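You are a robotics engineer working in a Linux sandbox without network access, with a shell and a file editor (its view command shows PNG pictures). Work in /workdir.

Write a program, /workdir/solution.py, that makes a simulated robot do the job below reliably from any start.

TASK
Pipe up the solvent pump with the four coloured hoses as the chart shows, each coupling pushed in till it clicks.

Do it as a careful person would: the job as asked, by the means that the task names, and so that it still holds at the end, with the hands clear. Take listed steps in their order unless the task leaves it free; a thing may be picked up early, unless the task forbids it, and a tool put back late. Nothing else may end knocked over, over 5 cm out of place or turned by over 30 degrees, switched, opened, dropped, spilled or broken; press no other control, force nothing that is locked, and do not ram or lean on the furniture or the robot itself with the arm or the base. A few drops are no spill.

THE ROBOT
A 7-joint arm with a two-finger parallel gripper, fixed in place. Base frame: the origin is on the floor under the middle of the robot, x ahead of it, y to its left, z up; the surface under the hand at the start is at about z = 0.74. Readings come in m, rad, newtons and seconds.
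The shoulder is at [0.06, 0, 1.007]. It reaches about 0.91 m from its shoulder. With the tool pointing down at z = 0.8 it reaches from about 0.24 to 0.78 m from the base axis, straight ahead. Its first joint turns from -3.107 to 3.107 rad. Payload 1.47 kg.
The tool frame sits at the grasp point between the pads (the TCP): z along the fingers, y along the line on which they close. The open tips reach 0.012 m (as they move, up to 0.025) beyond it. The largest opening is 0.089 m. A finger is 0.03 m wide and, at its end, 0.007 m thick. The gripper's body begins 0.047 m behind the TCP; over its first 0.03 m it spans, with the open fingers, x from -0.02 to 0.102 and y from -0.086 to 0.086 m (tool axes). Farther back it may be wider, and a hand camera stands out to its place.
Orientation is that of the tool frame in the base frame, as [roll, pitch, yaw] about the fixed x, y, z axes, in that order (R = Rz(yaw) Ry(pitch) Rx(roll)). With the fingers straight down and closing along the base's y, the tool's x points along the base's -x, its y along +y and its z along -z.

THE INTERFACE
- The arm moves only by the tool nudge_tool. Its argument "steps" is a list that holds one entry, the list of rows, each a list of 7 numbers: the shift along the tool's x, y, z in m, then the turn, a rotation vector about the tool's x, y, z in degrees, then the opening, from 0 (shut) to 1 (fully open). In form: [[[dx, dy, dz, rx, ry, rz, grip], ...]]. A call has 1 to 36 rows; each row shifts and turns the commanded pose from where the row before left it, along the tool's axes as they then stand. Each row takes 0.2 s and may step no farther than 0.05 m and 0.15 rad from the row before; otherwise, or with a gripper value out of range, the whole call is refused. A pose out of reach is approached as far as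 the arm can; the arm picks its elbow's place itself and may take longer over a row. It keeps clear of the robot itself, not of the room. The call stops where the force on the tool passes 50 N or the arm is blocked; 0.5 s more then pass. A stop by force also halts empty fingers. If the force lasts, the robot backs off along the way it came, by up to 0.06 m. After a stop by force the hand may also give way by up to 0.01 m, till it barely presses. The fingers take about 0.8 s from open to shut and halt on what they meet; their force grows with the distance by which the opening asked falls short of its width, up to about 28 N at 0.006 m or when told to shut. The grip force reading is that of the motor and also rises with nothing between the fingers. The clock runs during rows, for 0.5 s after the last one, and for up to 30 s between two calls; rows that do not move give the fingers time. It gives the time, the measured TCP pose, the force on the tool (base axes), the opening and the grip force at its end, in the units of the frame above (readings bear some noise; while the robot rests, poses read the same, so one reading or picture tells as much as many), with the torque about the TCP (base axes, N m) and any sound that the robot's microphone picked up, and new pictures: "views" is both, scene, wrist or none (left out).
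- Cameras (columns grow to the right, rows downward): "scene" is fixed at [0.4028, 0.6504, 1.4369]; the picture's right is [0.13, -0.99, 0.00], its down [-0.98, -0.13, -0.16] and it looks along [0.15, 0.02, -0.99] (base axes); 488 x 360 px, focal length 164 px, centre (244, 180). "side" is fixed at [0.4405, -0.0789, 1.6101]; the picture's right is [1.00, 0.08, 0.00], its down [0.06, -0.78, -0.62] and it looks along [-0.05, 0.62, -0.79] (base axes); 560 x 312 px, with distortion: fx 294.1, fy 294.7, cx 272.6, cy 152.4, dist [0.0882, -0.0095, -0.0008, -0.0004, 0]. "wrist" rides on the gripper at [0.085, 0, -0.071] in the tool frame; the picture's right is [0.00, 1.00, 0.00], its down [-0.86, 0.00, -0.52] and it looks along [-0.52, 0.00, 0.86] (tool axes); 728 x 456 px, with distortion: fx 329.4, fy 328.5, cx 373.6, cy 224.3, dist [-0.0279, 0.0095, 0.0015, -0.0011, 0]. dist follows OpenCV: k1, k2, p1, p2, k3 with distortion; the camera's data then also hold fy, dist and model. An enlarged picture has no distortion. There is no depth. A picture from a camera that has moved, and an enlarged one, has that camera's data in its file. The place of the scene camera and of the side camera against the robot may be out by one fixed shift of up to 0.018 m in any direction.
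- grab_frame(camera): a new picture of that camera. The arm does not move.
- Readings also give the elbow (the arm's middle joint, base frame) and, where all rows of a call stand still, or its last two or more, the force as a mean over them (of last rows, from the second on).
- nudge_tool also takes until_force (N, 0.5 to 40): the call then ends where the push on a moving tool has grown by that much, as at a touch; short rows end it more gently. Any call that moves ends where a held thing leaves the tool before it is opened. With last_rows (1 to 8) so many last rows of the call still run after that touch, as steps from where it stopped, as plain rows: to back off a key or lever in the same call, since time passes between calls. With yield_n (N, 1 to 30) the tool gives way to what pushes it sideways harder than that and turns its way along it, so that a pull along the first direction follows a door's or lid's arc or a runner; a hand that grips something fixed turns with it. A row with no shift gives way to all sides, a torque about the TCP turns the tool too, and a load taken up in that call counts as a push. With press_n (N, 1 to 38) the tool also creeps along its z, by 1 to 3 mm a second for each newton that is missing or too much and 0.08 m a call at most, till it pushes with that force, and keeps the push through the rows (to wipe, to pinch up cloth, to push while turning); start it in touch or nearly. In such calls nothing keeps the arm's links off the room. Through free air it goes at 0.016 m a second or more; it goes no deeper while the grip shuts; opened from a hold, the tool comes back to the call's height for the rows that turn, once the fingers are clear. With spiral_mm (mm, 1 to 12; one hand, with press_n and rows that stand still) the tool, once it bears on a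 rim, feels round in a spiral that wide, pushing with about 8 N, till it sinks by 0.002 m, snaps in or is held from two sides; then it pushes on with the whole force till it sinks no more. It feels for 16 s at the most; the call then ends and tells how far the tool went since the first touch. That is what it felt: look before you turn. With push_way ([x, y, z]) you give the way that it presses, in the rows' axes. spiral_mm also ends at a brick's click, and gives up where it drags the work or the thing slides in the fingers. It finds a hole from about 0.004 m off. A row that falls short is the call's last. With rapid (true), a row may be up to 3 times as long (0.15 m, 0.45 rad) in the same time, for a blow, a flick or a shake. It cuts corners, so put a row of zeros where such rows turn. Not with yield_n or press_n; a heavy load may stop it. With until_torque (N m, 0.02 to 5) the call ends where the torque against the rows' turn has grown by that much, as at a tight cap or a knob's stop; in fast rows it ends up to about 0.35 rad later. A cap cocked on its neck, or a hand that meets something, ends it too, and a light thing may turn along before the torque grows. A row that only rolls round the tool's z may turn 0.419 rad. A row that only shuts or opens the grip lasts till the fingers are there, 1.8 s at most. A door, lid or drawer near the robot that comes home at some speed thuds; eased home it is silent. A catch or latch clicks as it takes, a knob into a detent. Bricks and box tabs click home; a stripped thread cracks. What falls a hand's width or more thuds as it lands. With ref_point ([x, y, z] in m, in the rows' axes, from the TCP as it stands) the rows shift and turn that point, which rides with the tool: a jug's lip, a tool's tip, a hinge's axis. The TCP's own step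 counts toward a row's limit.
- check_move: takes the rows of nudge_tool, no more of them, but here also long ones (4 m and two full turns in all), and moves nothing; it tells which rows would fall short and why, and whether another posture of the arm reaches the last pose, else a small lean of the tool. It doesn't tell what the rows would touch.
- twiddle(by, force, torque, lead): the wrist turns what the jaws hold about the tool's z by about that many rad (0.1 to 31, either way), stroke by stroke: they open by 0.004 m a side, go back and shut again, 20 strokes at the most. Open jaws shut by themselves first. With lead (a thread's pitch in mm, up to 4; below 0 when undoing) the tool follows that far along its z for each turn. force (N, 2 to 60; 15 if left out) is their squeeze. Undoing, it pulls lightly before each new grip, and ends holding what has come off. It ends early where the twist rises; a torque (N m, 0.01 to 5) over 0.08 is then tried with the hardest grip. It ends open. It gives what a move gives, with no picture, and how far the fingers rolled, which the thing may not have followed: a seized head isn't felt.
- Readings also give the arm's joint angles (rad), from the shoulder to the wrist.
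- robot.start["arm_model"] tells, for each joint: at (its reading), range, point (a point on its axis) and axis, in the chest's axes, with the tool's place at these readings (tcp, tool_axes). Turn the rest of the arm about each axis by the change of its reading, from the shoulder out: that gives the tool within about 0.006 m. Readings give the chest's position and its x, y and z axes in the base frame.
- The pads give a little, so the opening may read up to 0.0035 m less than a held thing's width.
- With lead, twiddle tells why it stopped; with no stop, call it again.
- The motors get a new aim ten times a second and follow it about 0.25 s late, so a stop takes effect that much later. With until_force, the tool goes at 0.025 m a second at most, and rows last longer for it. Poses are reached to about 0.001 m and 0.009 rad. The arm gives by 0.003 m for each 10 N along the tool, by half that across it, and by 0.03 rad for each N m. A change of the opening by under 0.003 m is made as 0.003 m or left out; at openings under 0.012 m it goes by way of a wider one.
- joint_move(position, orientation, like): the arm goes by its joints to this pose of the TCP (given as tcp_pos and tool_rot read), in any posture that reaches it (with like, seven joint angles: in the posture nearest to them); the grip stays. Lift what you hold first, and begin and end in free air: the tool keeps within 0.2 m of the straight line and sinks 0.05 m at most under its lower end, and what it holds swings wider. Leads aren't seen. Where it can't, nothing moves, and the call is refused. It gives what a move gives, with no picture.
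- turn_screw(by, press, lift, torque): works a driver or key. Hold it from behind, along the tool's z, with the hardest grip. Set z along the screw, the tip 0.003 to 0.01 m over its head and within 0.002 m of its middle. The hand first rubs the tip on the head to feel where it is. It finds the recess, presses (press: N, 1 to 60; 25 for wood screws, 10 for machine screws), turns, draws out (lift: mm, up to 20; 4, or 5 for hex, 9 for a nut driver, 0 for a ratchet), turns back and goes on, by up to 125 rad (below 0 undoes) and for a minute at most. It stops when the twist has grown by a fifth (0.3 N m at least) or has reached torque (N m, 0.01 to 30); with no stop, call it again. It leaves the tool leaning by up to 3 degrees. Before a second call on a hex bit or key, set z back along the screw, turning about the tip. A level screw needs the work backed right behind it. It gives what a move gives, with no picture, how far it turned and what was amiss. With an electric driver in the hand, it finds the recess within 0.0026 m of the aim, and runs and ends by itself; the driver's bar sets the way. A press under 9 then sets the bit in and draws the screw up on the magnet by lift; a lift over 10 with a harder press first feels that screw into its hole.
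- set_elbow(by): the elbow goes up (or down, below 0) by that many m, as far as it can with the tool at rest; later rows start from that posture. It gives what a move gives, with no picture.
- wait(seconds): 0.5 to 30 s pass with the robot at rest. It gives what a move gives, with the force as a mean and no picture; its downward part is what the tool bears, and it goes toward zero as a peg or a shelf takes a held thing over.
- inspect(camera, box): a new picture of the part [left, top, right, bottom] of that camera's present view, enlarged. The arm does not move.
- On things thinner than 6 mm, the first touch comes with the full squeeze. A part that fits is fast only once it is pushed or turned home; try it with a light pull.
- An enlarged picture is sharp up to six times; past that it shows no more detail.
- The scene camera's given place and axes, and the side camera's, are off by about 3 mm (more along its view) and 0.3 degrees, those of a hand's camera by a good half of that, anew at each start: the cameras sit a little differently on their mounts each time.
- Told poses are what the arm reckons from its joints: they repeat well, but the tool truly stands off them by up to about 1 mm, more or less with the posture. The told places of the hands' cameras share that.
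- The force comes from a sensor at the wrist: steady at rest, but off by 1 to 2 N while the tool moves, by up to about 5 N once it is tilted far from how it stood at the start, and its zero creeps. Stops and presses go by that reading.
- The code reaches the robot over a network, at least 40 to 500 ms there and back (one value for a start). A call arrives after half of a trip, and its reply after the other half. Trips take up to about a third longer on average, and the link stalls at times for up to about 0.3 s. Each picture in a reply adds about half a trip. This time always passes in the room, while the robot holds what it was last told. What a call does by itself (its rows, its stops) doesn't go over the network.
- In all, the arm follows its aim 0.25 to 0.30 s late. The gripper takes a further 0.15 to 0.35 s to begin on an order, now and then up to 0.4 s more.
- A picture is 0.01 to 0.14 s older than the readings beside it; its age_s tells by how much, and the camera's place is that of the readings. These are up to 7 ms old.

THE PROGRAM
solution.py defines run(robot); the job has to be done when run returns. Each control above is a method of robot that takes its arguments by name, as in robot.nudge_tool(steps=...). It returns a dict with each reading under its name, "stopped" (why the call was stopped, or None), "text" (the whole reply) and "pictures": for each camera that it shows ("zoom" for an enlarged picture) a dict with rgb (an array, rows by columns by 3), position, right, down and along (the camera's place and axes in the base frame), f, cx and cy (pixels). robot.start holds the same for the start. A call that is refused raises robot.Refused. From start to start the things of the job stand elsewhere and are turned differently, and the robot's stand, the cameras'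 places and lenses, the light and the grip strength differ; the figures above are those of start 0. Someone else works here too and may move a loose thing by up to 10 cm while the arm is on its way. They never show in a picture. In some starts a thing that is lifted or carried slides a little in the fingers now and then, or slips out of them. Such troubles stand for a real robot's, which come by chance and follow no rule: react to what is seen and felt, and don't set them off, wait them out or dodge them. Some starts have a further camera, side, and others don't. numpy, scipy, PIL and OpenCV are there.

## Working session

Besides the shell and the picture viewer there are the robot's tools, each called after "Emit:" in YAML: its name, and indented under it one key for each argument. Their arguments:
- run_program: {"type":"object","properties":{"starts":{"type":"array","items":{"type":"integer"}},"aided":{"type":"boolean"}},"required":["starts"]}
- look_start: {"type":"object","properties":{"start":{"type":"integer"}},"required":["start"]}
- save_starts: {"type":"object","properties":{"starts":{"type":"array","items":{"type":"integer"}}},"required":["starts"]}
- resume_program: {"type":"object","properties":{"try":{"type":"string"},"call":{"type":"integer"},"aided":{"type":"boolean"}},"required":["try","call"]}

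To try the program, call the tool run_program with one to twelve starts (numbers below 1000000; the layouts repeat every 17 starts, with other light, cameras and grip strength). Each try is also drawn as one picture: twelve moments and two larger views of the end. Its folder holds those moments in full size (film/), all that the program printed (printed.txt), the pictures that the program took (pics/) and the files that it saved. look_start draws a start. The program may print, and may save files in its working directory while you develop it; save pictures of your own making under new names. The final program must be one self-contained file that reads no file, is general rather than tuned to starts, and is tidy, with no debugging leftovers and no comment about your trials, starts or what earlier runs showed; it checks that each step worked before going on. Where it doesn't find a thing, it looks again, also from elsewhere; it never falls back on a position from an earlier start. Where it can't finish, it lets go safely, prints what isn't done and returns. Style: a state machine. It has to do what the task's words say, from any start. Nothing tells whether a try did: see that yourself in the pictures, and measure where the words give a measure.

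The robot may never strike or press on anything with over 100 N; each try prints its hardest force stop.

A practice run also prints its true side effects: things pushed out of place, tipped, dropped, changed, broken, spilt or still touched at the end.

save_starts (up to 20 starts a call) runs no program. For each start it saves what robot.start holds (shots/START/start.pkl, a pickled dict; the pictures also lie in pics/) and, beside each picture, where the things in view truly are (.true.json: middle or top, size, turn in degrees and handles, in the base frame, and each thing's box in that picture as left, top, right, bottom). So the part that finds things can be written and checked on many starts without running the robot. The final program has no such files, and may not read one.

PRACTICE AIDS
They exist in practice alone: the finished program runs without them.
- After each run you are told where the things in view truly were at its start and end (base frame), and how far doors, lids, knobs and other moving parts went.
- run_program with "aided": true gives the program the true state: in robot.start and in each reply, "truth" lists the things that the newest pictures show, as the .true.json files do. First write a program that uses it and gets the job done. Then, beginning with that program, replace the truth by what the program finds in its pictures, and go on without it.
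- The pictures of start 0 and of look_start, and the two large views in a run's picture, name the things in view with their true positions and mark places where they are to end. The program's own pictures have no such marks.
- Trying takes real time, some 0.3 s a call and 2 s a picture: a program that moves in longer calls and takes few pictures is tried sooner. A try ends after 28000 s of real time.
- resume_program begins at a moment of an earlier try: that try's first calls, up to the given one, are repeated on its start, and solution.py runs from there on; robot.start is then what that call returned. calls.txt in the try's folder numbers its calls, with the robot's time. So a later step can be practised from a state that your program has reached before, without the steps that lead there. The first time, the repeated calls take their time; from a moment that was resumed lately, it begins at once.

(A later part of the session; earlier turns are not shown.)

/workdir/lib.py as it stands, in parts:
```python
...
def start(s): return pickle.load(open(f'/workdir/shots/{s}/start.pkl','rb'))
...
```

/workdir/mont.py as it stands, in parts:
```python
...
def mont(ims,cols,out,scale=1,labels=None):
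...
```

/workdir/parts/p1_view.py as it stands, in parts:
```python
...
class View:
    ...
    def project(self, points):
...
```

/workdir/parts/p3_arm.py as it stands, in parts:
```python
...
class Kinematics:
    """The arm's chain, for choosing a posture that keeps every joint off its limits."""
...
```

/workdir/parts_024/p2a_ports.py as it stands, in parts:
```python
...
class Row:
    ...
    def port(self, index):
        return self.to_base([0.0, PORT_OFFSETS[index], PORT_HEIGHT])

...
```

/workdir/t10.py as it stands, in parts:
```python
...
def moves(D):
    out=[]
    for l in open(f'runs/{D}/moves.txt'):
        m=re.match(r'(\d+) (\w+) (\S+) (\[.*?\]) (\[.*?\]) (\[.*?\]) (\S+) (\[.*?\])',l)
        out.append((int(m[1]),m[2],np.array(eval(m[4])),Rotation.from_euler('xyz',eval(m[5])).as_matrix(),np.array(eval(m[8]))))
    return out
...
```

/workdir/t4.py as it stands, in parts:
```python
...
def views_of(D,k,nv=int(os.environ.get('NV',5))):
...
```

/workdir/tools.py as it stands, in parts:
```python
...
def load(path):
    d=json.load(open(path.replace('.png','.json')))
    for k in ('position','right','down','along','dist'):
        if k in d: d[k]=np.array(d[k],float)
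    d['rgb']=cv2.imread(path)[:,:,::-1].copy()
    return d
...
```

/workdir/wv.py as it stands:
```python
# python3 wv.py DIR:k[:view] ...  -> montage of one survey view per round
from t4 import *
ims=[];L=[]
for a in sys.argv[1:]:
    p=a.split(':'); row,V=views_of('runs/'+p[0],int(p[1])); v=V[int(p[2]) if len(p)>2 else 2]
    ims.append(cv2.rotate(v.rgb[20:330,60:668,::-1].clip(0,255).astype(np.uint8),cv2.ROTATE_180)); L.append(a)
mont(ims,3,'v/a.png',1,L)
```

```bash
cd /workdir && grep -h 'shove:' runs/*/log.txt | cut -c1-420; grep -l 'shove:' runs/*/log.txt
```

```text
[42 t1004 r101] shove: '' -1.1/-0(-1,-0) 1.4/-0(-0,-0) 3.6/-0(-0,-0) 4.7/2(-0,-0) 5.0/6(0,-1) 5.8/8(0,-1) 5.9/11(1,-2) 6.1/14(1,-2) 6.1/18(1,-4) 6.1/21(1,-3) 6.2/24(1,-4) 6.1/28(1,-3) 3.7/-1(-1,-1) off [-0.4  2.5] -> let_go
[711 t1849 r1855] shove: '' -0.9/0(-0,0) 1.3/-0(0,0) 3.5/-0(-0,0) 5.0/2(0,0) 5.6/5(0,-0) 5.7/10(1,-1) 5.9/14(1,-2) 5.9/18(2,-2) 6.0/22(2,-4) 6.0/22(1,-3) 6.1/25(1,-3) 6.1/28(1,-2) 3.5/-1(0,0) off [-0.5  2.1] -> let_go
[301 t670 r940] shove: snap -5.5/-0(0,-0) -5.1/0(-0,0) -5.0/0(-0,0) -3.4/0(-0,-0) 0.0/0(-0,0) 1.9/1(-0,-0) 2.8/4(0,-1) 3.0/8(1,-1) 3.0/12(1,-1) 3.2/16(2,-1) 4.2/18(2,-1) 8.7/17(1,-1) 8.6/1(-1,0) off [  0.1 -32.6] -> let_go
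[204 t446 r602] shove:  -3.0/0(0,-1) -3.1/0(-0,-0) -3.8/0(-0,-0) 1.7/0(-0,-0) 4.1/0(-0,-0) 5.7/2(0,-1) 5.8/6(-1,-0) 6.1/12(0,-2) 6.0/15(-0,-1) 6.5/20(-1,-2) 7.4/23(-1,-2) 7.9/28(-1,-2) 5.2/0(0,-0) off [-1.1 -5.2] -> let_go
[233 t511 r677] shove: snap -3.1/0(-0,-0) -3.1/0(-0,-0) -4.3/0(-0,-0) 2.0/0(-0,0) 4.1/0(-0,-0) 5.6/0(-0,-0) 6.0/5(-1,-0) 6.4/9(0,-1) 6.4/14(-0,-1) 6.9/19(-1,-1) 7.0/23(-1,-1) 11.3/23(-1,-1) 7.7/0(-0,0) off [-1.3 -3.1] -> let_go
[267 t548 r749] shove:  3.5/-0(-0,0) 5.7/0(-0,-0) 8.1/-0(-0,0) 10.2/-0(-0,0) 12.2/0(0,0) 12.5/5(-0,-0) 12.8/8(-1,-0) 13.8/11(-1,0) 13.9/15(-2,-0) 14.0/20(-3,-0) 13.9/25(-2,-1) 14.0/30(-3,-1) 9.7/-0(-0,-0) off [0.3 1.4] -> let_go
[154 t282 r390] shove: snap -3.0/0(-0,0) 1.5/-0(0,-0) 3.6/0(-0,0) 5.7/1(0,0) 6.1/6(-0,-0) 6.1/9(-0,-1) 6.4/12(-1,-1) 6.6/17(0,-1) 6.8/20(-1,-1) 7.5/22(-0,-2) 7.8/27(-0,-3) 11.8/24(1,-2) 10.8/-1(1,0) off [-0.1  2. ] -> let_go
[97 t185 r253] shove:  -4.4/-0(0,-0) 0.2/0(-0,0) 2.5/0(-0,-0) 3.4/3(-1,-1) 3.6/7(-0,-1) 3.9/11(-0,-1) 3.9/15(-0,-1) 4.2/17(0,-1) 4.3/22(0,-2) 4.7/26(-0,-1) 5.2/29(-1,-2) 5.4/33(-0,-3) 2.7/0(0,-0) off [-0.2 -0.2] -> let_go
[137 t259 r336] shove: snap -2.7/0(-0,-0) -2.1/0(-0,-0) 2.1/0(-0,-0) 4.4/0(-0,-0) 5.2/3(-0,-0) 5.3/7(-0,-1) 5.6/11(-0,-1) 5.9/15(-1,-1) 6.0/18(-0,-1) 6.3/21(-1,-2) 6.8/25(-1,-2) 11.0/25(-0,-2) 9.8/0(-0,0) off [0.3 2.8] -> let_go
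[132 t291 r396] shove:  -2.8/1(0,-0) 2.0/0(1,-0) 4.3/0(0,-0) 5.2/3(1,-0) 5.5/7(0,-1) 5.7/12(0,-1) 5.9/15(-0,-1) 6.1/19(0,-2) 6.4/23(0,-2) 6.6/27(-0,-2) 6.9/31(-0,-3) 7.2/36(0,-3) 5.1/0(0,-0) off [ 0.5 -0.7] -> let_go
[163 t352 r458] shove:  -3.2/-0(0,-0) 1.1/-0(0,0) 3.5/-0(0,-0) 5.2/1(-0,-0) 5.5/6(-0,-1) 5.8/11(0,-2) 6.1/15(0,-1) 6.2/19(-0,-1) 6.1/23(0,-2) 6.3/27(-1,-2) 6.4/29(0,-2) 6.7/34(0,-2) 4.7/-0(0,-0) off [-0.3  0.3] -> let_go
[194 t410 r522] shove:  -3.0/0(-0,0) 2.1/0(0,0) 4.4/0(0,-0) 6.1/1(-0,-0) 6.2/5(0,-0) 6.3/9(-1,-1) 6.5/13(-1,-2) 6.6/17(-0,-1) 6.8/21(-1,-1) 6.8/26(-0,-2) 7.1/29(-0,-2) 7.0/33(-1,-2) 4.7/0(0,0) off [-0.5 -0.3] -> let_go
[225 t471 r586] shove:  -3.9/-0(0,0) 3.0/-0(0,0) 5.0/0(0,0) 6.5/2(0,-1) 6.3/7(0,-1) 6.4/11(0,-1) 6.7/15(-0,-1) 7.0/19(-0,-1) 7.0/23(0,-1) 7.2/27(-0,-2) 7.3/31(-0,-2) 7.5/36(0,-3) 5.2/0(0,-0) off [-0.   0.1] -> let_go
[255 t532 r655] shove:  -3.0/0(0,0) -4.9/0(0,0) 2.5/0(-0,1) 4.4/0(0,0) 5.2/3(1,-1) 5.6/8(0,-1) 5.7/11(1,-1) 5.6/16(0,-2) 5.9/20(0,-1) 6.0/25(-0,-2) 6.2/29(-0,-1) 6.4/33(0,-2) 3.6/0(0,0) off [-0.  -0.7] -> let_go
[300 t620 r743] shove:  -3.0/-0(0,0) 1.6/0(0,0) 4.0/0(0,0) 5.2/2(1,-1) 5.3/5(0,-0) 5.7/11(0,-2) 5.7/13(-1,-1) 5.7/17(-0,-1) 6.0/21(-1,-1) 6.2/26(-1,-1) 6.4/29(-1,-2) 6.4/34(-2,-2) 4.3/0(0,-0) off [-0.9  0.7] -> let_go
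[338 t696 r827] shove:  -4.0/0(0,-0) 2.1/0(0,-0) 4.5/-0(1,-0) 5.2/3(0,-0) 5.4/7(-0,-1) 5.6/11(-0,-2) 5.8/15(-1,-2) 6.0/18(-1,-1) 6.1/23(-1,-2) 6.3/26(-2,-2) 6.3/31(-2,-3) 6.7/34(-2,-2) 4.3/0(0,-0) off [-0.6 -0.4] -> let_go
[375 t770 r952] shove: snap -3.1/0(0,-0) -4.0/0(0,0) 2.1/0(-0,0) 4.6/0(0,0) 5.7/3(0,0) 5.8/7(0,-1) 5.9/11(-0,-1) 6.2/15(-1,-2) 6.3/19(-1,-1) 6.7/23(-1,-2) 6.9/26(-1,-2) 11.2/22(-1,-2) 8.3/-0(-0,-0) off [-1.1  1.9] -> let_go
[897 t2032 r2621] shove:  -3.7/0(0,-0) -3.2/-0(0,0) -3.4/-0(1,0) 1.8/-0(0,0) 3.7/-0(0,1) 5.9/-0(0,0) 8.6/-0(0,1) 10.2/-0(1,0) 12.4/-0(1,1) 15.0/-1(0,1) 16.8/-1(1,1) 19.3/-1(1,1) 17.1/-1(0,1) off [ 0.  -1.6] -> let_go
[985 t2225 r2880] shove:  -0.3/0(-0,0) 2.2/-0(-0,0) 4.5/-0(0,0) 6.7/0(-0,0) 8.6/0(-1,1) 9.9/4(-1,-0) 10.3/8(-1,-0) 10.4/12(-1,-1) 10.4/17(-2,-2) 10.6/23(-3,-2) 10.5/26(-2,-1) 10.6/33(-3,-2) 9.5/-1(0,1) off [-0.3  3.4] -> let_go
[1119 t2496 r3261] shove:  -2.7/3(-0,0) -2.3/7(-0,-1) -2.1/11(-0,-1) -1.9/12(1,-2) -3.5/-9(1,1) -3.1/-5(-0,1) -2.8/-2(-0,1) -1.7/0(-0,-0) -1.6/4(-0,-0) -1.3/9(-1,-1) -0.6/11(-0,-1) -0.7/15(-0,-1) -2.0/-14(-0,0) off [0.4 2.6] -> let_go
[1154 t2562 r3349] shove:  -0.8/-0(-0,-0) 0.1/2(-0,-0) 0.9/6(-0,-0) 0.9/10(-1,-1) 1.7/12(-1,-1) 2.0/15(-1,-1) 2.3/19(-1,-1) 3.0/22(-1,-1) 4.0/25(-1,-3) 4.3/28(-2,-3) 4.1/31(-1,-3) 4.1/35(-1,-4) 1.5/-0(-0,0) off [0.2 2.1] -> let_go
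[1189 t2627 r3436] shove:  -0.6/-0(-0,-0) -0.2/2(-0,-0) 0.1/7(-0,-1) 0.2/11(-1,-1) 0.4/13(-1,-1) 1.4/17(-2,-1) 1.8/20(-1,-2) 1.9/23(-2,-2) 3.7/25(-1,-3) 3.8/28(-1,-3) 4.0/31(-2,-3) 4.2/36(-1,-4) 1.5/1(-0,0) off [1.  3.1] -> let_go
[1225 t2697 r3542] shove:  -1.9/2(-0,0) -1.4/6(-0,-0) -1.2/9(0,-1) -0.8/12(-0,-1) -0.1/15(-0,-1) 0.2/19(-1,-2) 0.7/21(-1,-2) 2.0/23(-2,-2) 2.2/26(-1,-3) 2.4/31(-1,-4) 2.4/30(-1,-3) 2.5/35(-1,-4) -0.6/2(1,0) off [0.1 2.8] -> let_go
[1260 t2762 r3637] shove:  -0.9/1(0,0) -0.3/4(-0,0) 0.1/7(-0,-0) 0.5/11(-1,-1) 1.0/13(-1,-1) 1.3/16(-1,-1) 1.5/21(-1,-2) 1.9/24(-1,-2) 2.5/26(-1,-2) 3.6/30(-1,-2) 3.9/32(-1,-4) 3.9/36(-1,-4) 1.4/4(-1,-0) off [-0.4  2.4] -> let_go
[1295 t2827 r3736] shove:  -0.7/-0(0,-0) -0.1/3(-0,-0) 0.6/6(-0,-0) 1.1/8(0,-0) 1.5/13(-0,-1) 1.7/16(-1,-1) 2.9/18(-0,-1) 3.0/22(-1,-2) 3.2/26(-1,-4) 4.1/28(-2,-4) 4.1/31(-1,-3) 4.1/34(-1,-4) 1.4/1(0,-0) off [0.6 1.8] -> let_go
[427 t881 r1233] shove: snap -6.2/0(-0,0) -5.9/-0(-0,0) -5.5/0(-0,0) -5.5/0(-0,0) -5.4/0(-0,0) -2.1/0(-0,0) 0.4/0(-0,0) 3.1/0(-0,0) 4.8/1(-0,0) 5.4/4(-0,1) 5.9/8(-1,0) 8.3/8(0,1) 5.8/0(-0,0) off [ -1.3 -79.7] -> let_go
[678 t1440 r2055] shove:  -3.0/0(-0,0) 2.7/0(0,0) 5.0/1(0,0) 5.6/3(0,-0) 6.1/8(0,-0) 6.6/12(-0,-0) 6.9/15(-1,-1) 7.1/19(-0,-1) 7.3/24(-2,-2) 7.8/27(-1,-2) 8.6/30(-2,-2) 8.9/33(-2,-2) 6.7/2(0,-0) off [-0.9  2.5] -> let_go
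[710 t1496 r2133] shove:  -3.0/-0(-0,0) 1.9/-0(0,-0) 4.2/-0(0,-0) 5.6/3(0,-0) 5.8/7(-0,-0) 6.0/11(-1,-1) 6.4/16(-1,-1) 7.0/19(-1,-1) 7.2/24(-2,-2) 7.5/28(-2,-2) 8.7/31(-2,-2) 8.8/34(-2,-2) 6.3/1(-0,0) off [-1.   2.7] -> let_go
[356 t875 r1187] shove:  -3.0/-0(-1,-0) -2.8/-1(-1,-1) -2.2/-2(-1,-2) -2.1/-2(0,-3) -2.2/-2(0,-3) -1.0/-4(0,-2) -2.4/-2(-1,-2) 3.2/-1(0,-8) 2.3/-20(3,-2) 4.8/-20(3,-2) 6.9/-20(3,-2) 9.7/-20(3,-2) 7.7/-19(3,-2) off [ 4.9 -0.2] -> let_go
[1001 t2194 r3075] shove:  -0.2/-0(-1,-0) 1.7/-0(-2,-0) 4.0/-2(-0,1) 4.4/1(-1,1) 4.4/5(-1,1) 4.6/9(-2,1) 4.8/12(-2,1) 5.0/16(-2,1) 5.6/20(-2,1) 6.5/24(-3,-1) 7.3/25(-3,-2) 7.8/30(-3,-4) 6.7/-3(-1,0) off [0.8 5.1] -> let_go
runs/012_start1/log.txt
runs/013_start10/log.txt
runs/016_start15/log.txt
runs/016_start2/log.txt
runs/016_start9/log.txt
runs/019_start36/log.txt
runs/019_start46/log.txt
runs/023_start66/log.txt
runs/023_start94/log.txt
runs/024_start179/log.txt
runs/027_start247/log.txt
runs/027_start281/log.txt
```

```bash
cd /workdir && sed -n 20,62p runs/027_start247/log.txt | cut -c1-330; ls runs/027_start247/pics | sed -n 1,400p | grep -E '^(29|30|31|32|36)' | grep png
```

```text
[119 t270 r414] choose: y5gr:0.9 r6gr:0.9 g1gr:1.3 r7gr:2.0 b0gr:2.1 b3gr:2.6 gfe:5.0 yfe:6.0 rfe:8.0 bfe:8.0
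[119 t270 r414] next_option: grasp yellow yellow[-157, -148, 9]h-32p-1 5
      follow from yellow[-156, -147, 8]h-30p0
      follow saw ['yellow[-155, -147, 9]h-30p10', 'yellow[-156, -147, 8]h-30p-0', 'yellow[-156, -147, 8]h-30p-0'] -> yellow[-156, -147, 8]h-30p-0
[135 t313 r456] grasp:  sh [0.92 0.94] open 0.0157 z 26.4 held (array([-7. , -0. , 18.9]), -0.0) -> carry
[148 t360 r552] align:  sh [0.86, 0.59, 0.86, 0.55, 0.55] held [-5.9 -0.3 17.5] -> push
[158 t377 r576] push: snap 1.2/2(-1,1) 2.5/4(-0,-0) 3.5/5(-0,1) 5.2/6(-0,2) 6.1/10(-0,1) 6.7/13(-0,-0) 11.2/10(-1,3) 11.1/-6(-1,4) 11.2/1(-0,-0) off [0.1 1.7] -> let_go
[175 t418 r633] survey: #5 red[-96, 23, 8]h-7p1 red[-86, 127, 8]h-7p1 yellow[-65, 41, 9]h18p5 green[-82, 184, 8]h36p-5 green[-24, 98, 7]h34p-6 blue[-61, -128, 8]h-8p2 blue[-46, -25, 8]h-10p2 | in [5] gaps [np.float64(0.1)] shows [1.0]
[175 t418 r633] choose: ypu:-4.0 b3gr:0.6 r6gr:1.1 g1gr:2.8 gfe:5.0 bfe:5.0 rfe:8.0
[175 t418 r633] next_option: prepare_pull yellow yellow[-65, 41, 9]h18p5 None
      call 179 nudge_tool stopped: stopped in row 4: the force on the tool changed by as much a [-0.8, 0.4, 3.6]
[181 t446 r670] take_hose: from 0.024 open 0.0 z 31.5 path [[-52, 46, 29], [-76, 38, 41], [-76, 38, 80], [-115, 101, 80], [-115, 101, 29]] -> let_go
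[205 t498 r739] survey: #6 red[-130, -22, 8]h-33p-2 red[-85, 126, 7]h-8p2 green[-82, 184, 8]h36p-5 green[-24, 98, 7]h33p-4 blue[-61, -129, 8]h-2p4 blue[-58, -51, 8]h-14p2 | in [5] gaps [np.float64(-0.1)] shows [1.0]
[205 t498 r739] choose: ypu:-3.5 g1gr:-0.8 b3gr:0.4 r6gr:1.2 r7gr:2.3 gfe:5.0 bfe:5.0 rfe:8.0
[205 t498 r739] next_option: prepare_pull yellow None None
[210 t519 r757] take_hose: from 0.02 open 0.004 z 62.1 path [[-79, 20, 62], [-70, -4, 74], [-70, -4, 100], [-62, 50, 100], [-62, 50, 29]] -> move_hose
      call 213 nudge_tool stopped: stopped in row 11: the force on the tool changed by as much  [0.4, -2.8, -1.7]
[214 t531 r781] move_hose: 
[237 t578 r835] survey: #7 red[-130, -22, 8]h-33p-1 red[-86, 126, 8]h-7p1 green[-82, 184, 8]h36p-4 green[-24, 98, 7]h34p-4 blue[-62, -129, 8]h-2p3 blue[-58, -52, 8]h-13p2 | in [5] gaps [np.float64(1.2)] shows [1.0]
[237 t578 r836] choose: ypu:-3.0 g1gr:-0.9 b3gr:0.4 r6gr:1.2 r7gr:2.2 gfe:5.0 bfe:5.0 rfe:8.0
[237 t578 r836] next_option: prepare_pull yellow None None
[246 t606 r858] take_hose: from 0.02 open 0.004 z 70.9 path [[-72, 12, 72], [-57, -8, 84], [-57, -8, 103], [-69, 56, 103], [-69, 56, 29]] -> move_hose
      call 249 nudge_tool stopped: stopped in row 8: the force on the tool changed by as much a [0.5, -3.3, -2.1]
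[250 t616 r879] move_hose: 
[267 t653 r931] survey: #8 red[-130, -21, 8]h-33p-1 red[-85, 126, 7]h-8p1 yellow[-66, -27, 12]h-5p-24 green[-82, 184, 8]h35p-5 green[-24, 98, 7]h33p-4 blue[-61, -129, 8]h-2p4 blue[-59, -51, 8]h-14p1 | in [5] gaps [np.float64(1.9)] shows [1.0]
[267 t653 r931] choose: ypu:-2.5 b3gr:0.5 r6gr:1.2 g1gr:2.2 r7gr:2.2 gfe:5.0 bfe:5.0 rfe:8.0
[267 t653 r931] next_option: prepare_pull yellow yellow[-66, -27, 12]h-5p-24 None
[275 t688 r957] take_hose: from 0.02 open 0.004 z 77.9 path [[-66, 2, 79], [-66, 27, 91], [-65, 24, 112], [-65, 32, 101], [-69, 49, 29]] -> move_hose
      call 276 nudge_tool stopped: stopped in row 2: the force on the tool changed by as much a [1.6, -5.1, -1.8]
[277 t691 r964] move_hose: 
[300 t736 r1021] survey: #9 red[-130, -22, 8]h-33p-1 red[-86, 126, 8]h-7p1 yellow[-69, -31, 12]h-10p-23 green[-82, 184, 8]h36p-5 green[-24, 98, 7]h34p-3 blue[-62, -129, 8]h-2p3 blue[-59, -51, 8]h-13p1 | in [5] gaps [np.float64(2.9)] shows [1.0]
[300 t736 r1021] choose: ypu:-2.0 b3gr:0.6 r6gr:1.2 g1gr:2.0 r7gr:2.3 gfe:5.0 bfe:5.0 rfe:8.0
[300 t736 r1021] next_option: prepare_pull yellow yellow[-69, -31, 12]h-10p-23 None
[307 t770 r1046] take_hose: from 0.02 open 0.004 z 79.8 path [[-65, -12, 81], [-59, 11, 92], [-56, -1, 110], [-56, 9, 97], [-61, 28, 29]] -> move_hose
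      call 308 nudge_tool stopped: stopped in row 2: the force on the tool changed by as much a [1.9, -4.4, -2.7]
[309 t773 r1053] move_hose: 
[324 t809 r1101] survey: #10 red[-130, -22, 8]h-33p-0 red[-86, 127, 8]h-7p1 yellow[-17, -92, 29]h-4p8 yellow[-74, -33, 12]h-10p-23 green[-82, 184, 8]h36p-4 green[-24, 99, 7]h34p-3 blue[-62, -129, 8]h-2p3 blue[-59, -51, 8]h-14p-0 | in [] gaps [] shows []
[324 t809 r1101] choose: y5sh:-6.5 b3gr:0.2 r6gr:1.0 r7gr:2.1 g1gr:3.3 gfe:5.0 bfe:5.0 rfe:8.0 yfe:8.5
[324 t809 r1101] next_option: shove yellow yellow[-17, -92, 29]h-4p8 5
      call 351 nudge_tool stopped: stopped in row 3: the force on the tool passed its limit at  [0.2, 0.4, 0.3]
      call 351 heard pop
[356 t875 r1187] shove:  -3.0/-0(-1,-0) -2.8/-1(-1,-1) -2.2/-2(-1,-2) -2.1/-2(0,-3) -2.2/-2(0,-3) -1.0/-4(0,-2) -2.4/-2(-1,-2) 3.2/-1(0,-8) 2.3/-20(3,-2) 4.8/-20(3,-2) 6.9/-20(3,-2) 9.7/-20(3,-2) 7.7/-19(3,-2) off [ 4.9 -0.2] -> let_go
[369 t904 r1225] survey: #11 red[-131, -24, 8]h-35p0 red[-86, 127, 8]h-7p2 yellow[-104, -62, 12]h-94p19 yellow[-159, -128, 16]h-164p27 green[-82, 184, 8]h36p-4 green[-24, 99, 7]h34p-3 blue[-56, -117, 8]h-46p0 blue[-59, -143, 8]h-2p4 | in [] gaps [] shows []
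304_wrist.png
306_wrist.png
309_wrist.png
311_wrist.png
317_wrist.png
```

```bash
cd /workdir && python3 wv.py 027_start247:8:1 027_start247:8:2 027_start247:8:3 027_start247:9:1 027_start247:9:2 027_start247:9:3 027_start247:10:1 027_start247:10:2 027_start247:10:3 && python3 -c "
import cv2; print(cv2.imread('v/a.png').shape)"
```

```text
(930, 1824, 3)
```

View /workdir/v/a.png

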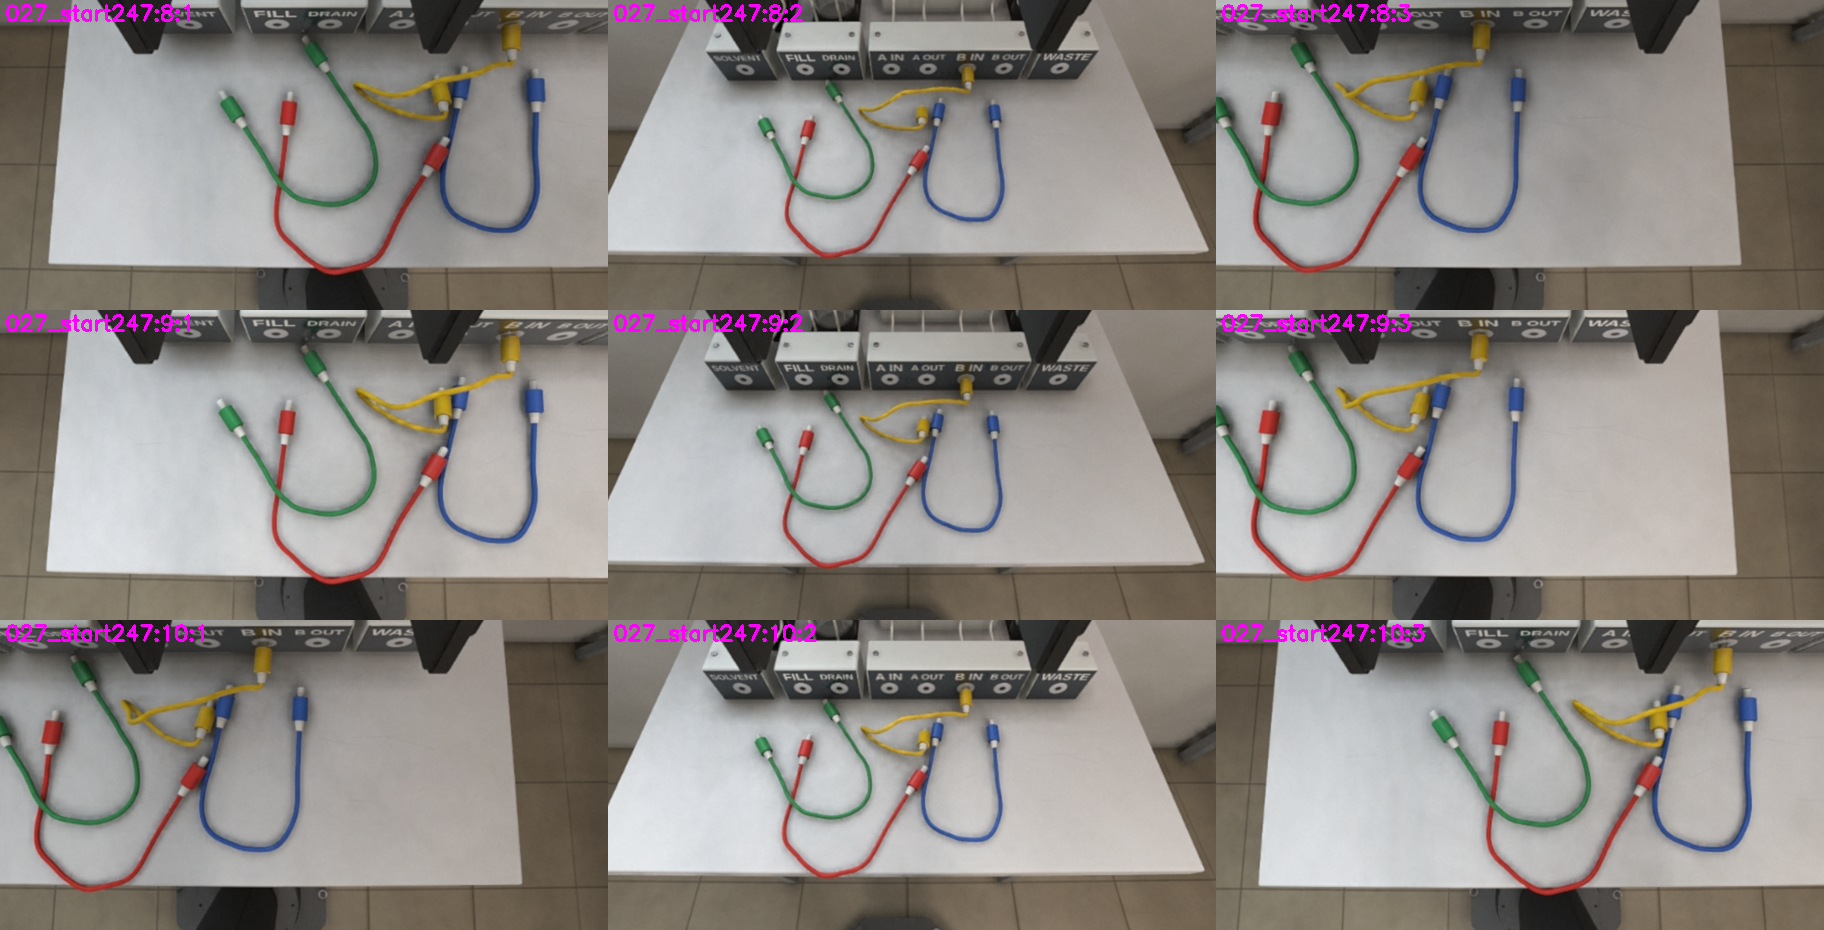

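```bash
cd /workdir && cat > t16.py <<'E'
from t4 import *
ims=[];L=[]
D=sys.argv[1]; port=int(sys.argv[2])
for k in map(int,sys.argv[3:]):
    row,V=views_of('runs/'+D,k)
    for i,v in enumerate(V):
        p=v.project([row.port(port)-0.012*row.inward])[0]
        if not (45<p[0]<683 and 45<p[1]<410): continue
        im=v.rgb[...,::-1].clip(0,255).astype(np.uint8)
        x,y=int(p[0])-45,int(p[1])-45
        c=cv2.resize(im[y:y+90,x:x+90],None,fx=4,fy=4,interpolation=cv2.INTER_CUBIC)
        for s in (0,0.024):
            q=(v.project([row.port(port)-s*row.inward+a*row.left for a in (-0.012,0.012)])-[x,y]+0.5)*4
            cv2.line(c,tuple(q[0].astype(int).tolist()),tuple(q[1].astype(int).tolist()),(255,0,255),1)
        ims.append(cv2.rotate(c,cv2.ROTATE_180)); L.append(f'{k}:{i}')
mont(ims,5,'v/a.png',1,L)
E
python3 t16.py 027_start247 5 5 8 10
```

```text
(no output)
```

View /workdir/v/a.png

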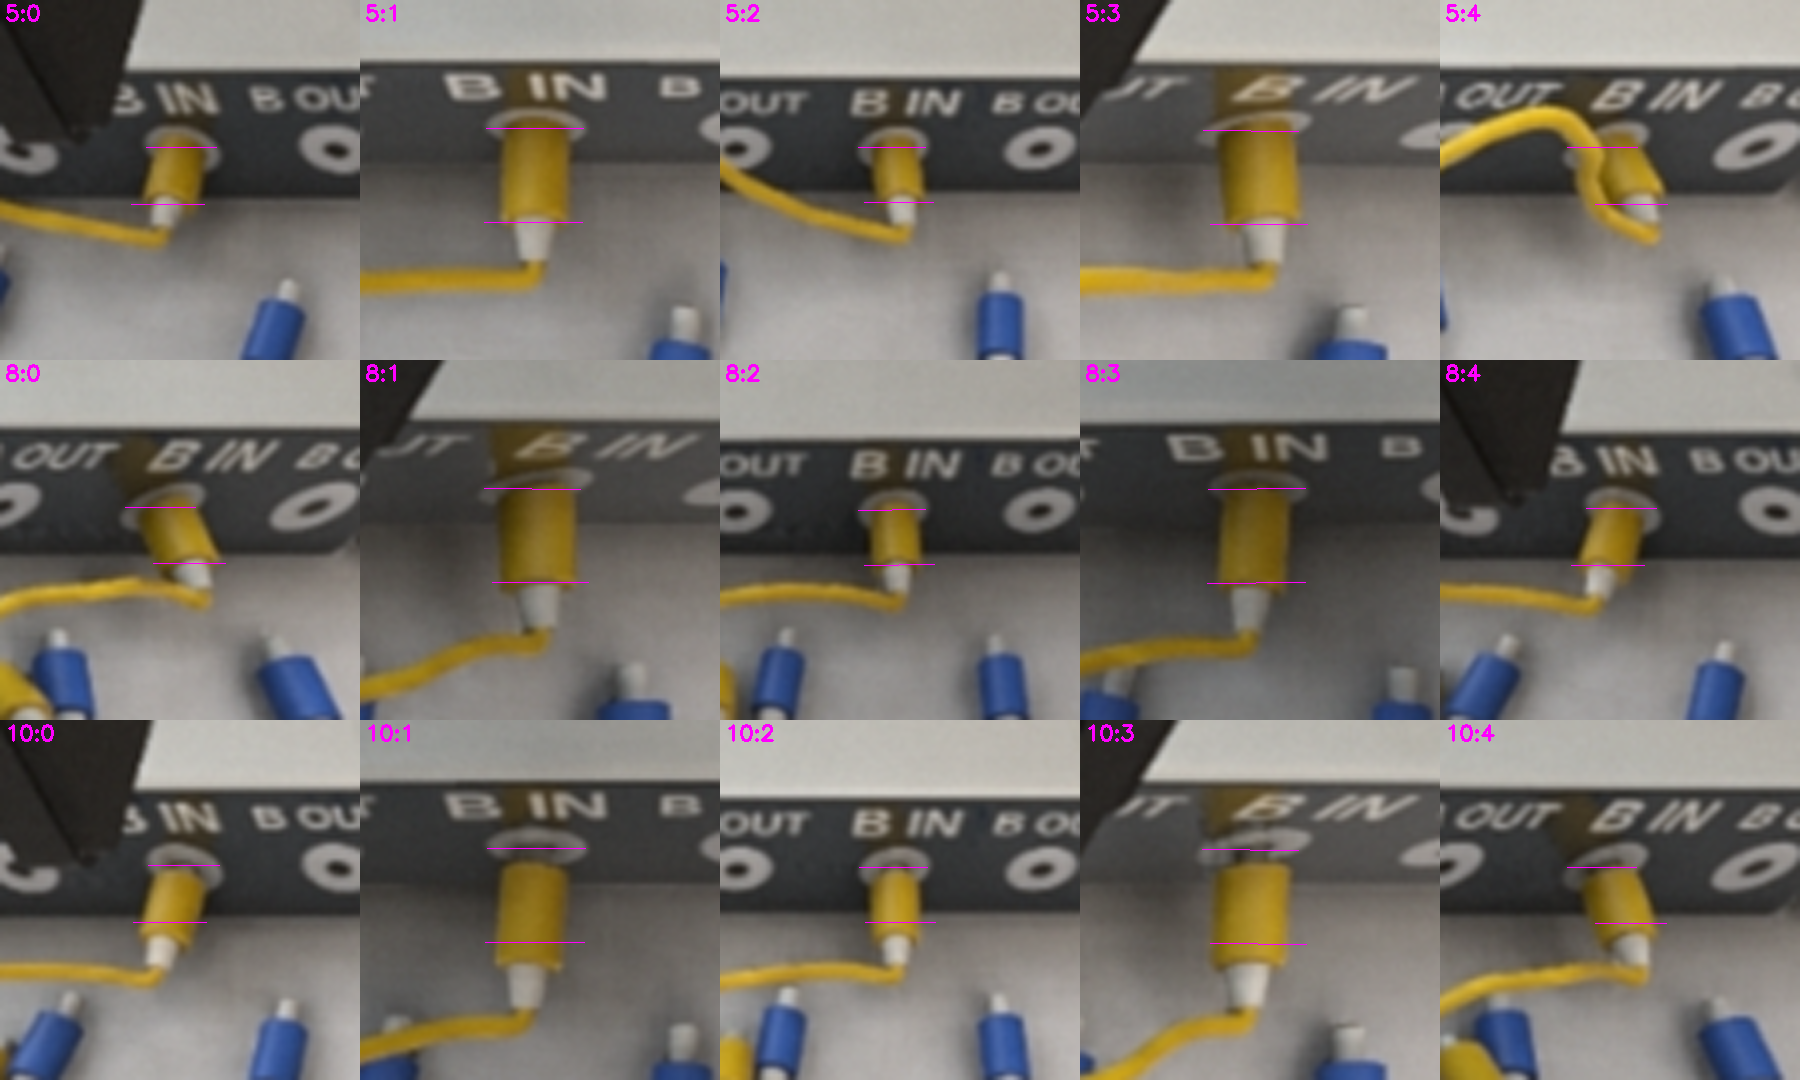

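```bash
cd /workdir && grep -h "near the robot" runs/*/moves.txt | awk '{print}' | cut -c1-200 | awk -F'[][]' '{print $2, "|", $8}' | uniq | head -30; grep -l "near the robot" runs/*/moves.txt; python3 - <<'E'
import re,glob,numpy as np
G=[];last=[]
for f in sorted(glob.glob('runs/0[12]*/log.txt')):
    L=[l for l in open(f) if 'survey:' in l and 'gaps' in l]
    for l in L:
        g=[float(x) for x in re.findall(r'-?\d+\.\d+',re.sub(r'np.float64','',l.split('gaps')[1].split('shows')[0]))]
        G+=g
    if L and len(g)==8: last.append((f[5:-8],max(g),min(g)))
G=np.array(G); print(len(G),np.percentile(G,[0,1,10,50,90,99,99.5,99.9,100]))
print([x for x in last if x[1]>0.7]); print(len(last))
E
```

```text
0.3476, 0.2276, 0.9881 | 2.775, 0.599, -2.279, 2.316, 0.464, 1.276, 2.539
0.3477, 0.2276, 0.9881 | 2.775, 0.599, -2.278, 2.316, 0.464, 1.276, 2.538
0.3477, 0.2276, 0.9882 | 2.775, 0.599, -2.278, 2.316, 0.464, 1.276, 2.538
0.3477, 0.2276, 0.9883 | 2.773, 0.6, -2.278, 2.316, 0.466, 1.276, 2.538
0.3477, 0.2276, 0.9882 | 2.773, 0.6, -2.278, 2.316, 0.466, 1.276, 2.538
0.3477, 0.2276, 0.9882 | 2.773, 0.6, -2.276, 2.316, 0.466, 1.276, 2.536
0.3476, 0.2276, 0.9884 | 2.772, 0.6, -2.276, 2.314, 0.468, 1.278, 2.536
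0.3476, 0.2275, 0.9883 | 2.77, 0.602, -2.276, 2.314, 0.468, 1.278, 2.534
0.3476, 0.2276, 0.9883 | 2.768, 0.602, -2.274, 2.314, 0.469, 1.278, 2.534
0.3477, 0.2276, 0.9884 | 2.766, 0.604, -2.272, 2.314, 0.469, 1.279, 2.532
0.3476, 0.2276, 0.9885 | 2.766, 0.604, -2.272, 2.314, 0.471, 1.281, 2.532
0.3476, 0.2275, 0.9884 | 2.765, 0.606, -2.271, 2.314, 0.471, 1.281, 2.531
runs/027_start113/moves.txt
3499 [-3.  -1.4 -0.6  0.2  1.3  2.4  3.1  4.9  5. ]
[('016_start10', 1.3, -0.3), ('016_start11', 0.8, 0.1), ('016_start2', 1.3, 0.3), ('016_start3', 1.7, -0.0), ('016_start4', 1.5, 0.4), ('019_start34', 0.8, -0.5), ('019_start36', 0.9, -0.4), ('019_start40', 1.9, 0.5), ('019_start41', 1.0, -0.3), ('019_start43', 2.4, -0.3), ('023_start51', 1.6, 0.2), ('023_start54', 0.9, 0.0), ('023_start55', 1.5, 0.3), ('023_start63', 1.0, -0.9), ('023_start66', 1.0, -0.2), ('023_start77', 0.9, -1.4), ('024_start112', 0.8, -1.4), ('024_start128', 0.9, -0.9), ('024_start129', 0.8, -0.5), ('024_start145', 2.3, -0.6), ('024_start162', 1.6, -0.3), ('024_start196', 2.8, 0.8), ('027_start107', 0.9, -0.3), ('027_start108', 2.4, 0.3), ('027_start115', 1.1, -0.4), ('027_start247', 1.2, -0.1), ('027_start281', 1.0, -1.0)]
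45
```

View /workdir/runs/027_start113/film.png

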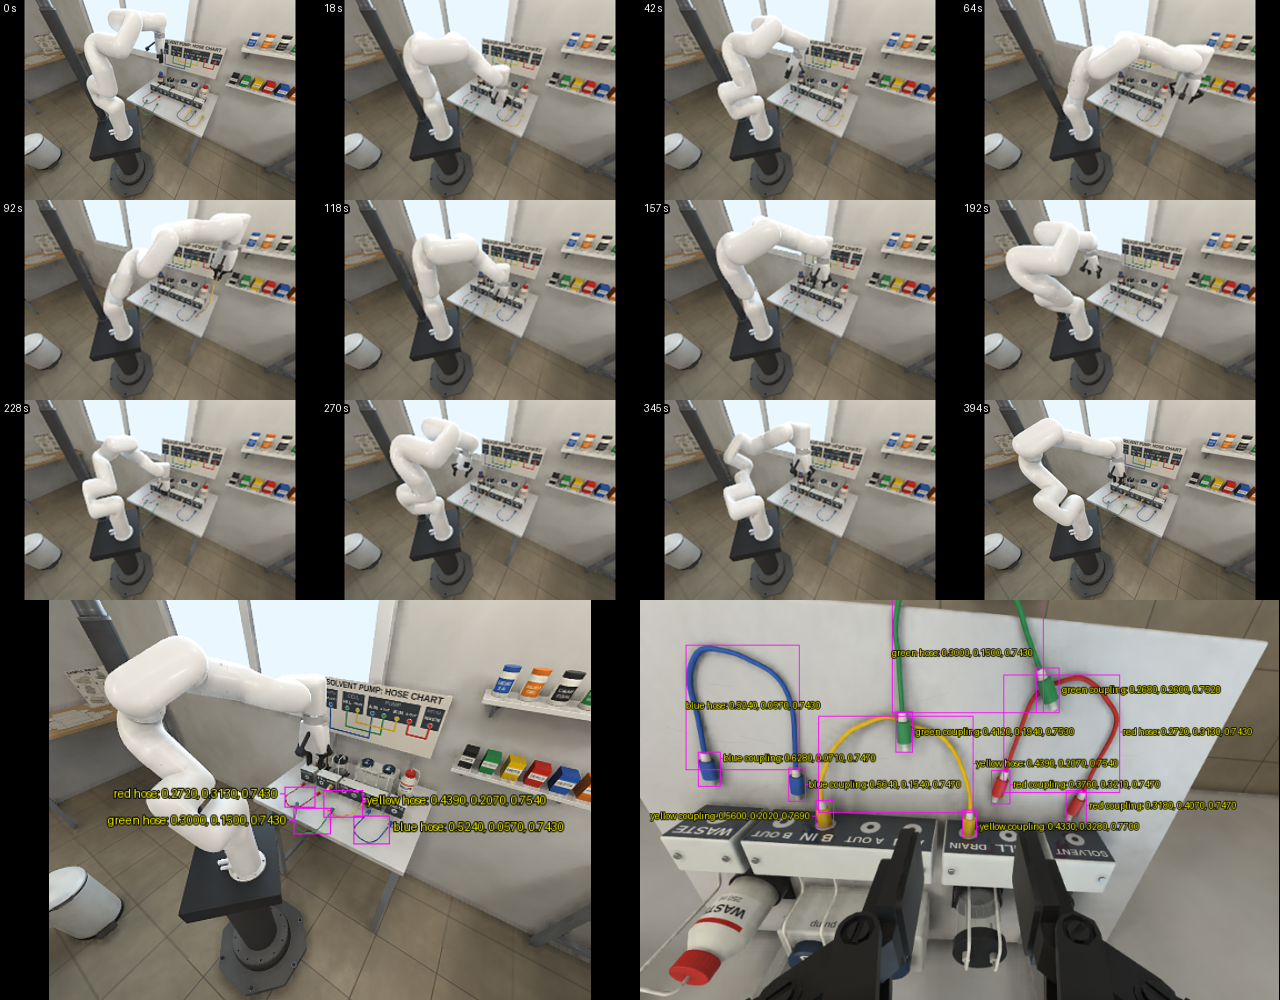

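```bash
cd /workdir && cat runs/*/moves.txt | grep -o "stopped in row [0-9]*: [^;]*" | sed 's/stopped in row [0-9]*: //; s/[0-9.]\+/N/g' | sort | uniq -c | sort -rn | head -20; cat runs/*/moves.txt | grep joint_move | grep -v "\]  {" | cut -c1-300 | head -5; cat mk.sh; cat rp.py | head -40
```

```text
    295 the force on the tool changed by as much as was asked
     13 the arm was blocked (arm near the robot's body)
      4 the held thing left the tool
      4 the force on the tool passed its limit at N N (the readings are from after the stop)
#!/bin/bash
# mk.sh RUN CALL [rounds]: build a solution that goes on from that call with a survey
cat > x_tmp.py <<Q
DEV_START=${1##*start}
def DEV_BEGIN(j):
    _restore(j, '$1', $2); j.rounds = 0; j.failures = Counter(); j.mishaps = []
    return j.survey
MOST_ROUNDS=${3:-8}
Q
./build.sh x_tmp.py
# decision replay: job(run, round) gives a Job with that survey's scene
from t4 import *
exec(compile(open('/workdir/parts/p4_job.py').read(),'p4_job.py','exec'))
CHART={'red': [6, 7], 'yellow': [2, 5], 'green': [1, 4], 'blue': [0, 3]}
def scene_of(D,k,views=False):
    f=f'cache/{D}_{k}.pkl'
    if not os.path.exists(f):
        row,V=views_of('runs/'+D,k); sc=Scene(row,V,*IN_FRONT)
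        if np.sum(np.vstack(list(sc.hoses.values()))[:,2]>row.table+.06)>2: sc=Scene(row,V,*IN_FRONT_TALL)
        pickle.dump((row.values,[(c.colour,c.values) for c in sc.couplings],sc.hoses,{(a,b):sc.lies_under(a,b) for a in HUES for b in HUES if a!=b}),open(f,'wb'))
    rv,cs,hs,lu=pickle.load(open(f,'rb'))
    sc=Scene.__new__(Scene); sc.row=Row(*rv); sc.couplings=[Coupling(*c) for c in cs]; sc.hoses=hs; sc.lies_under=lambda a,b:lu[a,b]
    sc.views=views_of('runs/'+D,k)[1] if views else []
    return sc
class _R: pass
def job(D,k,views=False):
    r=_R(); r.start=start(int(D.split('start')[1])%17); j=Job(r); j.scene=scene_of(D,k,views); j.row=j.scene.row; j.chart=CHART
    j.plugged=set(pickle.load(open(f'runs/{D}/scene{k:02d}.pkl','rb'))[3]); return j
def rounds(D): return range(1,len(glob.glob(f'runs/{D}/scene*.pkl'))+1)
def opts(j):
    j.choose(); return ' '.join(f"{o[2][0]}{'' if o[4] is None else o[4]}{o[1].__name__.split('_')[-1][:2]}:{o[0]:.1f}" for o in j.options)
def mm(row,p): return (row.to_row(p)*1000).round().astype(int).tolist()
if __name__=='__main__':
    for D in sys.argv[1:]:
        for k in rounds(D):
            if k<=25 and not (D=='019_start50' and k>8): scene_of(D,k)
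```

```bash
cd /workdir && cat > t17.py <<'E'
import pickle,glob,re,numpy as np
exec(open('parts/p0_head.py').read()+open('parts/p3_arm.py').read())
s=pickle.load(open('shots/11/start.pkl','rb')); ch=Kinematics(s)
print(np.c_[ch.low,ch.high].T, ch.points, s['elbow'], s['joint angles'], s['pictures']['scene']['position'])
def pts(j):
    turns = Rotation.from_rotvec(ch.axes * (j - ch.zero)[:, None]).as_matrix()
    rot, shift, points = np.eye(3), np.zeros(3), []
    for point, own in zip(ch.points, turns):
        points.append(rot @ point + shift); rot = rot @ own; shift = points[-1] - rot @ point
    return np.array(points)
np.set_printoptions(precision=3,suppress=True)
print(pts(np.array([2.775, 0.599, -2.279, 2.316, 0.464, 1.276, 2.539])))
for f in sorted(glob.glob('runs/02[347]*/moves.txt')):
    J=[eval('['+l.split('[')[4].split(']')[0]+']') for l in open(f)]
    E=np.array([pts(np.array(j))[3] for j in J[::1]])
    i=E[:,0].argmin(); print(f[5:-10],E[i],J[i], (E[:,0]<-0.1).sum())
E
python3 t17.py
```

```text
[[-3.05433 -1.65    -3.05433 -0.05236 -3.05433 -1.65806 -3.05433]
 [ 3.05433  1.65     3.05433  3.15905  3.05433  3.10669  3.05433]] [[ 6.0000000e-02 -1.1200000e-04  1.0071000e+00]
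 [ 6.0000000e-02 -1.1200000e-04  1.0071000e+00]
 [ 3.9651280e-02  2.5629208e-01  1.1474000e+00]
 [ 8.1348720e-02  2.4348374e-01  1.1768000e+00]
 [ 3.4600834e-01  4.1530800e-02  1.2885000e+00]
 [ 3.4600834e-01  4.1530800e-02  1.2885000e+00]
 [ 3.9819730e-01 -1.3679640e-02  1.1915000e+00]] [0.081, 0.2438, 1.1771] [-1.492, -1.072, 0.881, 2.208, 0.756, 1.735, 2.33] [0.0538 0.6363 1.2838]
[[ 0.06  -0.     1.007]
 [ 0.06  -0.     1.007]
 [-0.094  0.059  1.249]
 [-0.053  0.086  1.268]
 [ 0.274  0.208  1.235]
 [ 0.274  0.208  1.235]
 [ 0.348  0.227  1.138]]
023_start51 [-0.042  0.093  1.271] [2.787, 0.489, -1.77, 2.271, 2.646, 0.101, 1.007] 0
023_start52 [-0.068 -0.018  1.275] [0.246, -0.618, 0.257, 2.705, -1.489, 0.321, -1.304] 0
023_start53 [-0.089  0.035  1.262] [-0.229, -0.717, 0.002, 2.531, 0.049, 1.321, 1.682] 0
023_start54 [-0.072  0.076  1.263] [2.861, 0.651, -2.36, 2.311, 0.457, 1.353, 2.037] 0
023_start55 [0.028 0.013 1.303] [-0.375, -0.293, 0.005, 2.22, 0.0, 1.213, 1.337] 0
023_start61 [-0.044 -0.006  1.286] [0.051, -0.536, -0.01, 2.241, -0.005, 1.436, -0.73] 0
023_start63 [-0.059 -0.229  1.155] [-2.211, 1.154, 2.234, 2.313, -0.815, 1.717, -2.827] 0
023_start66 [0.011 0.262 1.14 ] [1.953, 1.129, -1.733, 2.227, 1.127, 1.429, 1.737] 0
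023_start67 [-0.037  0.28   0.982] [2.075, 1.703, -1.833, 2.704, 2.105, 0.929, 2.346] 0
023_start77 [-0.144 -0.162  1.151] [0.482, -1.122, -1.21, 2.85, -1.098, 1.237, -1.061] 23
023_start84 [-0.039  0.28   0.993] [2.082, 1.663, -1.827, 2.704, 2.112, 0.897, 2.306] 0
023_start94 [-0.123  0.056  1.235] [-0.384, -0.866, -0.311, 2.841, 0.307, 0.578, 2.279] 15
024_start111 [-0.183 -0.015  1.179] [-0.047, -1.107, -0.532, 3.018, 1.48, 0.019, 1.271] 44
024_start112 [-0.043  0.032  1.284] [-0.211, -0.545, 0.194, 2.238, 0.103, 1.438, 2.342] 0
024_start128 [-0.167  0.027  1.197] [-0.194, -1.044, -0.332, 2.971, -2.346, -0.257, -1.206] 12
024_start129 [-0.093  0.035  1.26 ] [-0.077, -0.712, 0.449, 2.805, 2.004, 0.265, 0.042] 0
024_start145 [-0.116 -0.115  1.218] [0.49, -0.949, -0.363, 2.595, -0.297, 1.468, -2.836] 16
024_start162 [-0.116 -0.115  1.218] [0.49, -0.949, -0.36, 2.595, -0.297, 1.468, -2.833] 5
024_start179 [-0.184 -0.016  1.177] [-0.047, -1.112, -0.541, 3.019, 1.494, 0.026, 1.25] 36
024_start196 [-0.124 -0.002  1.241] [-0.115, -0.824, -0.442, 2.684, -0.133, 0.834, -0.119] 8
027_start107 [-0.073 -0.054  1.268] [0.421, -0.681, 0.099, 2.339, 0.059, 1.477, -1.079] 0
027_start108 [ 0.035 -0.158  1.258] [-2.039, 0.613, 1.958, 2.464, -2.313, 0.33, -1.316] 0
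027_start109 [-0.186 -0.027  1.173] [0.084, -1.157, -0.115, 2.908, -0.628, 0.969, 0.192] 5
027_start110 [-0.014 -0.022  1.295] [0.279, -0.44, -0.012, 2.171, -0.009, 1.407, -2.869] 0
027_start113 [-0.08   0.08   1.257] [2.911, 0.644, -2.096, 2.616, 0.667, 0.991, 2.466] 0
027_start115 [-0.094  0.032  1.26 ] [-0.059, -0.714, 0.443, 2.806, 2.025, 0.244, 0.007] 0
027_start116 [-0.042 -0.155  1.24 ] [-2.297, 0.82, 2.606, 2.306, -0.384, 1.578, -1.377] 0
027_start134 [0.015 0.016 1.301] [-0.113, -0.33, 0.22, 2.241, 0.094, 1.246, -0.026] 0
027_start135 [0.034 0.181 1.242] [1.946, 0.756, -2.222, 2.262, 0.681, 1.435, 1.45] 0
027_start247 [-0.171 -0.161  1.104] [0.461, -1.347, -0.899, 3.042, -0.387, 1.312, -1.431] 29
027_start264 [-0.18  -0.014  1.183] [-0.058, -1.089, -0.548, 3.009, 1.431, 0.03, 1.3] 22
027_start281 [-0.235 -0.017  1.044] [0.091, -1.621, 0.182, 3.007, -0.517, 1.571, -1.85] 42
```

```bash
cd /workdir && cp solution.py solution_027.py && cp -r parts parts_027 && cat > solution.py <<'E'
import numpy as np
def run(robot):
    def show(n, r): print(n, r['tcp_pos'], r['joint angles'], r.get('elbow'), r['opening'], r['stopped'], '|', r['text'][:150].replace('\n', ' '))
    show('start', robot.start)
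    rows = [[0, 0, -0.02, 0, 0, -2, 0.0]] * 6
    print(robot.check_move(steps=[rows])['text'])
    show('elbow', robot.set_elbow(by=0.05))
    print(robot.check_move(steps=[rows])['text'])
    show('up', robot.nudge_tool(steps=[rows], until_force=5))
    show('elbow', robot.set_elbow(by=0.1))
    show('up', robot.nudge_tool(steps=[rows[:2]], until_force=5))
E
sed -n 178,184p runs/027_start113/calls.txt
```

```text
178 373.1 s nudge_tool
179 375.1 s nudge_tool
180 382.9 s nudge_tool
181 383.7 s nudge_tool
182 385.4 s nudge_tool
183 386.1 s nudge_tool
184 386.9 s nudge_tool
```

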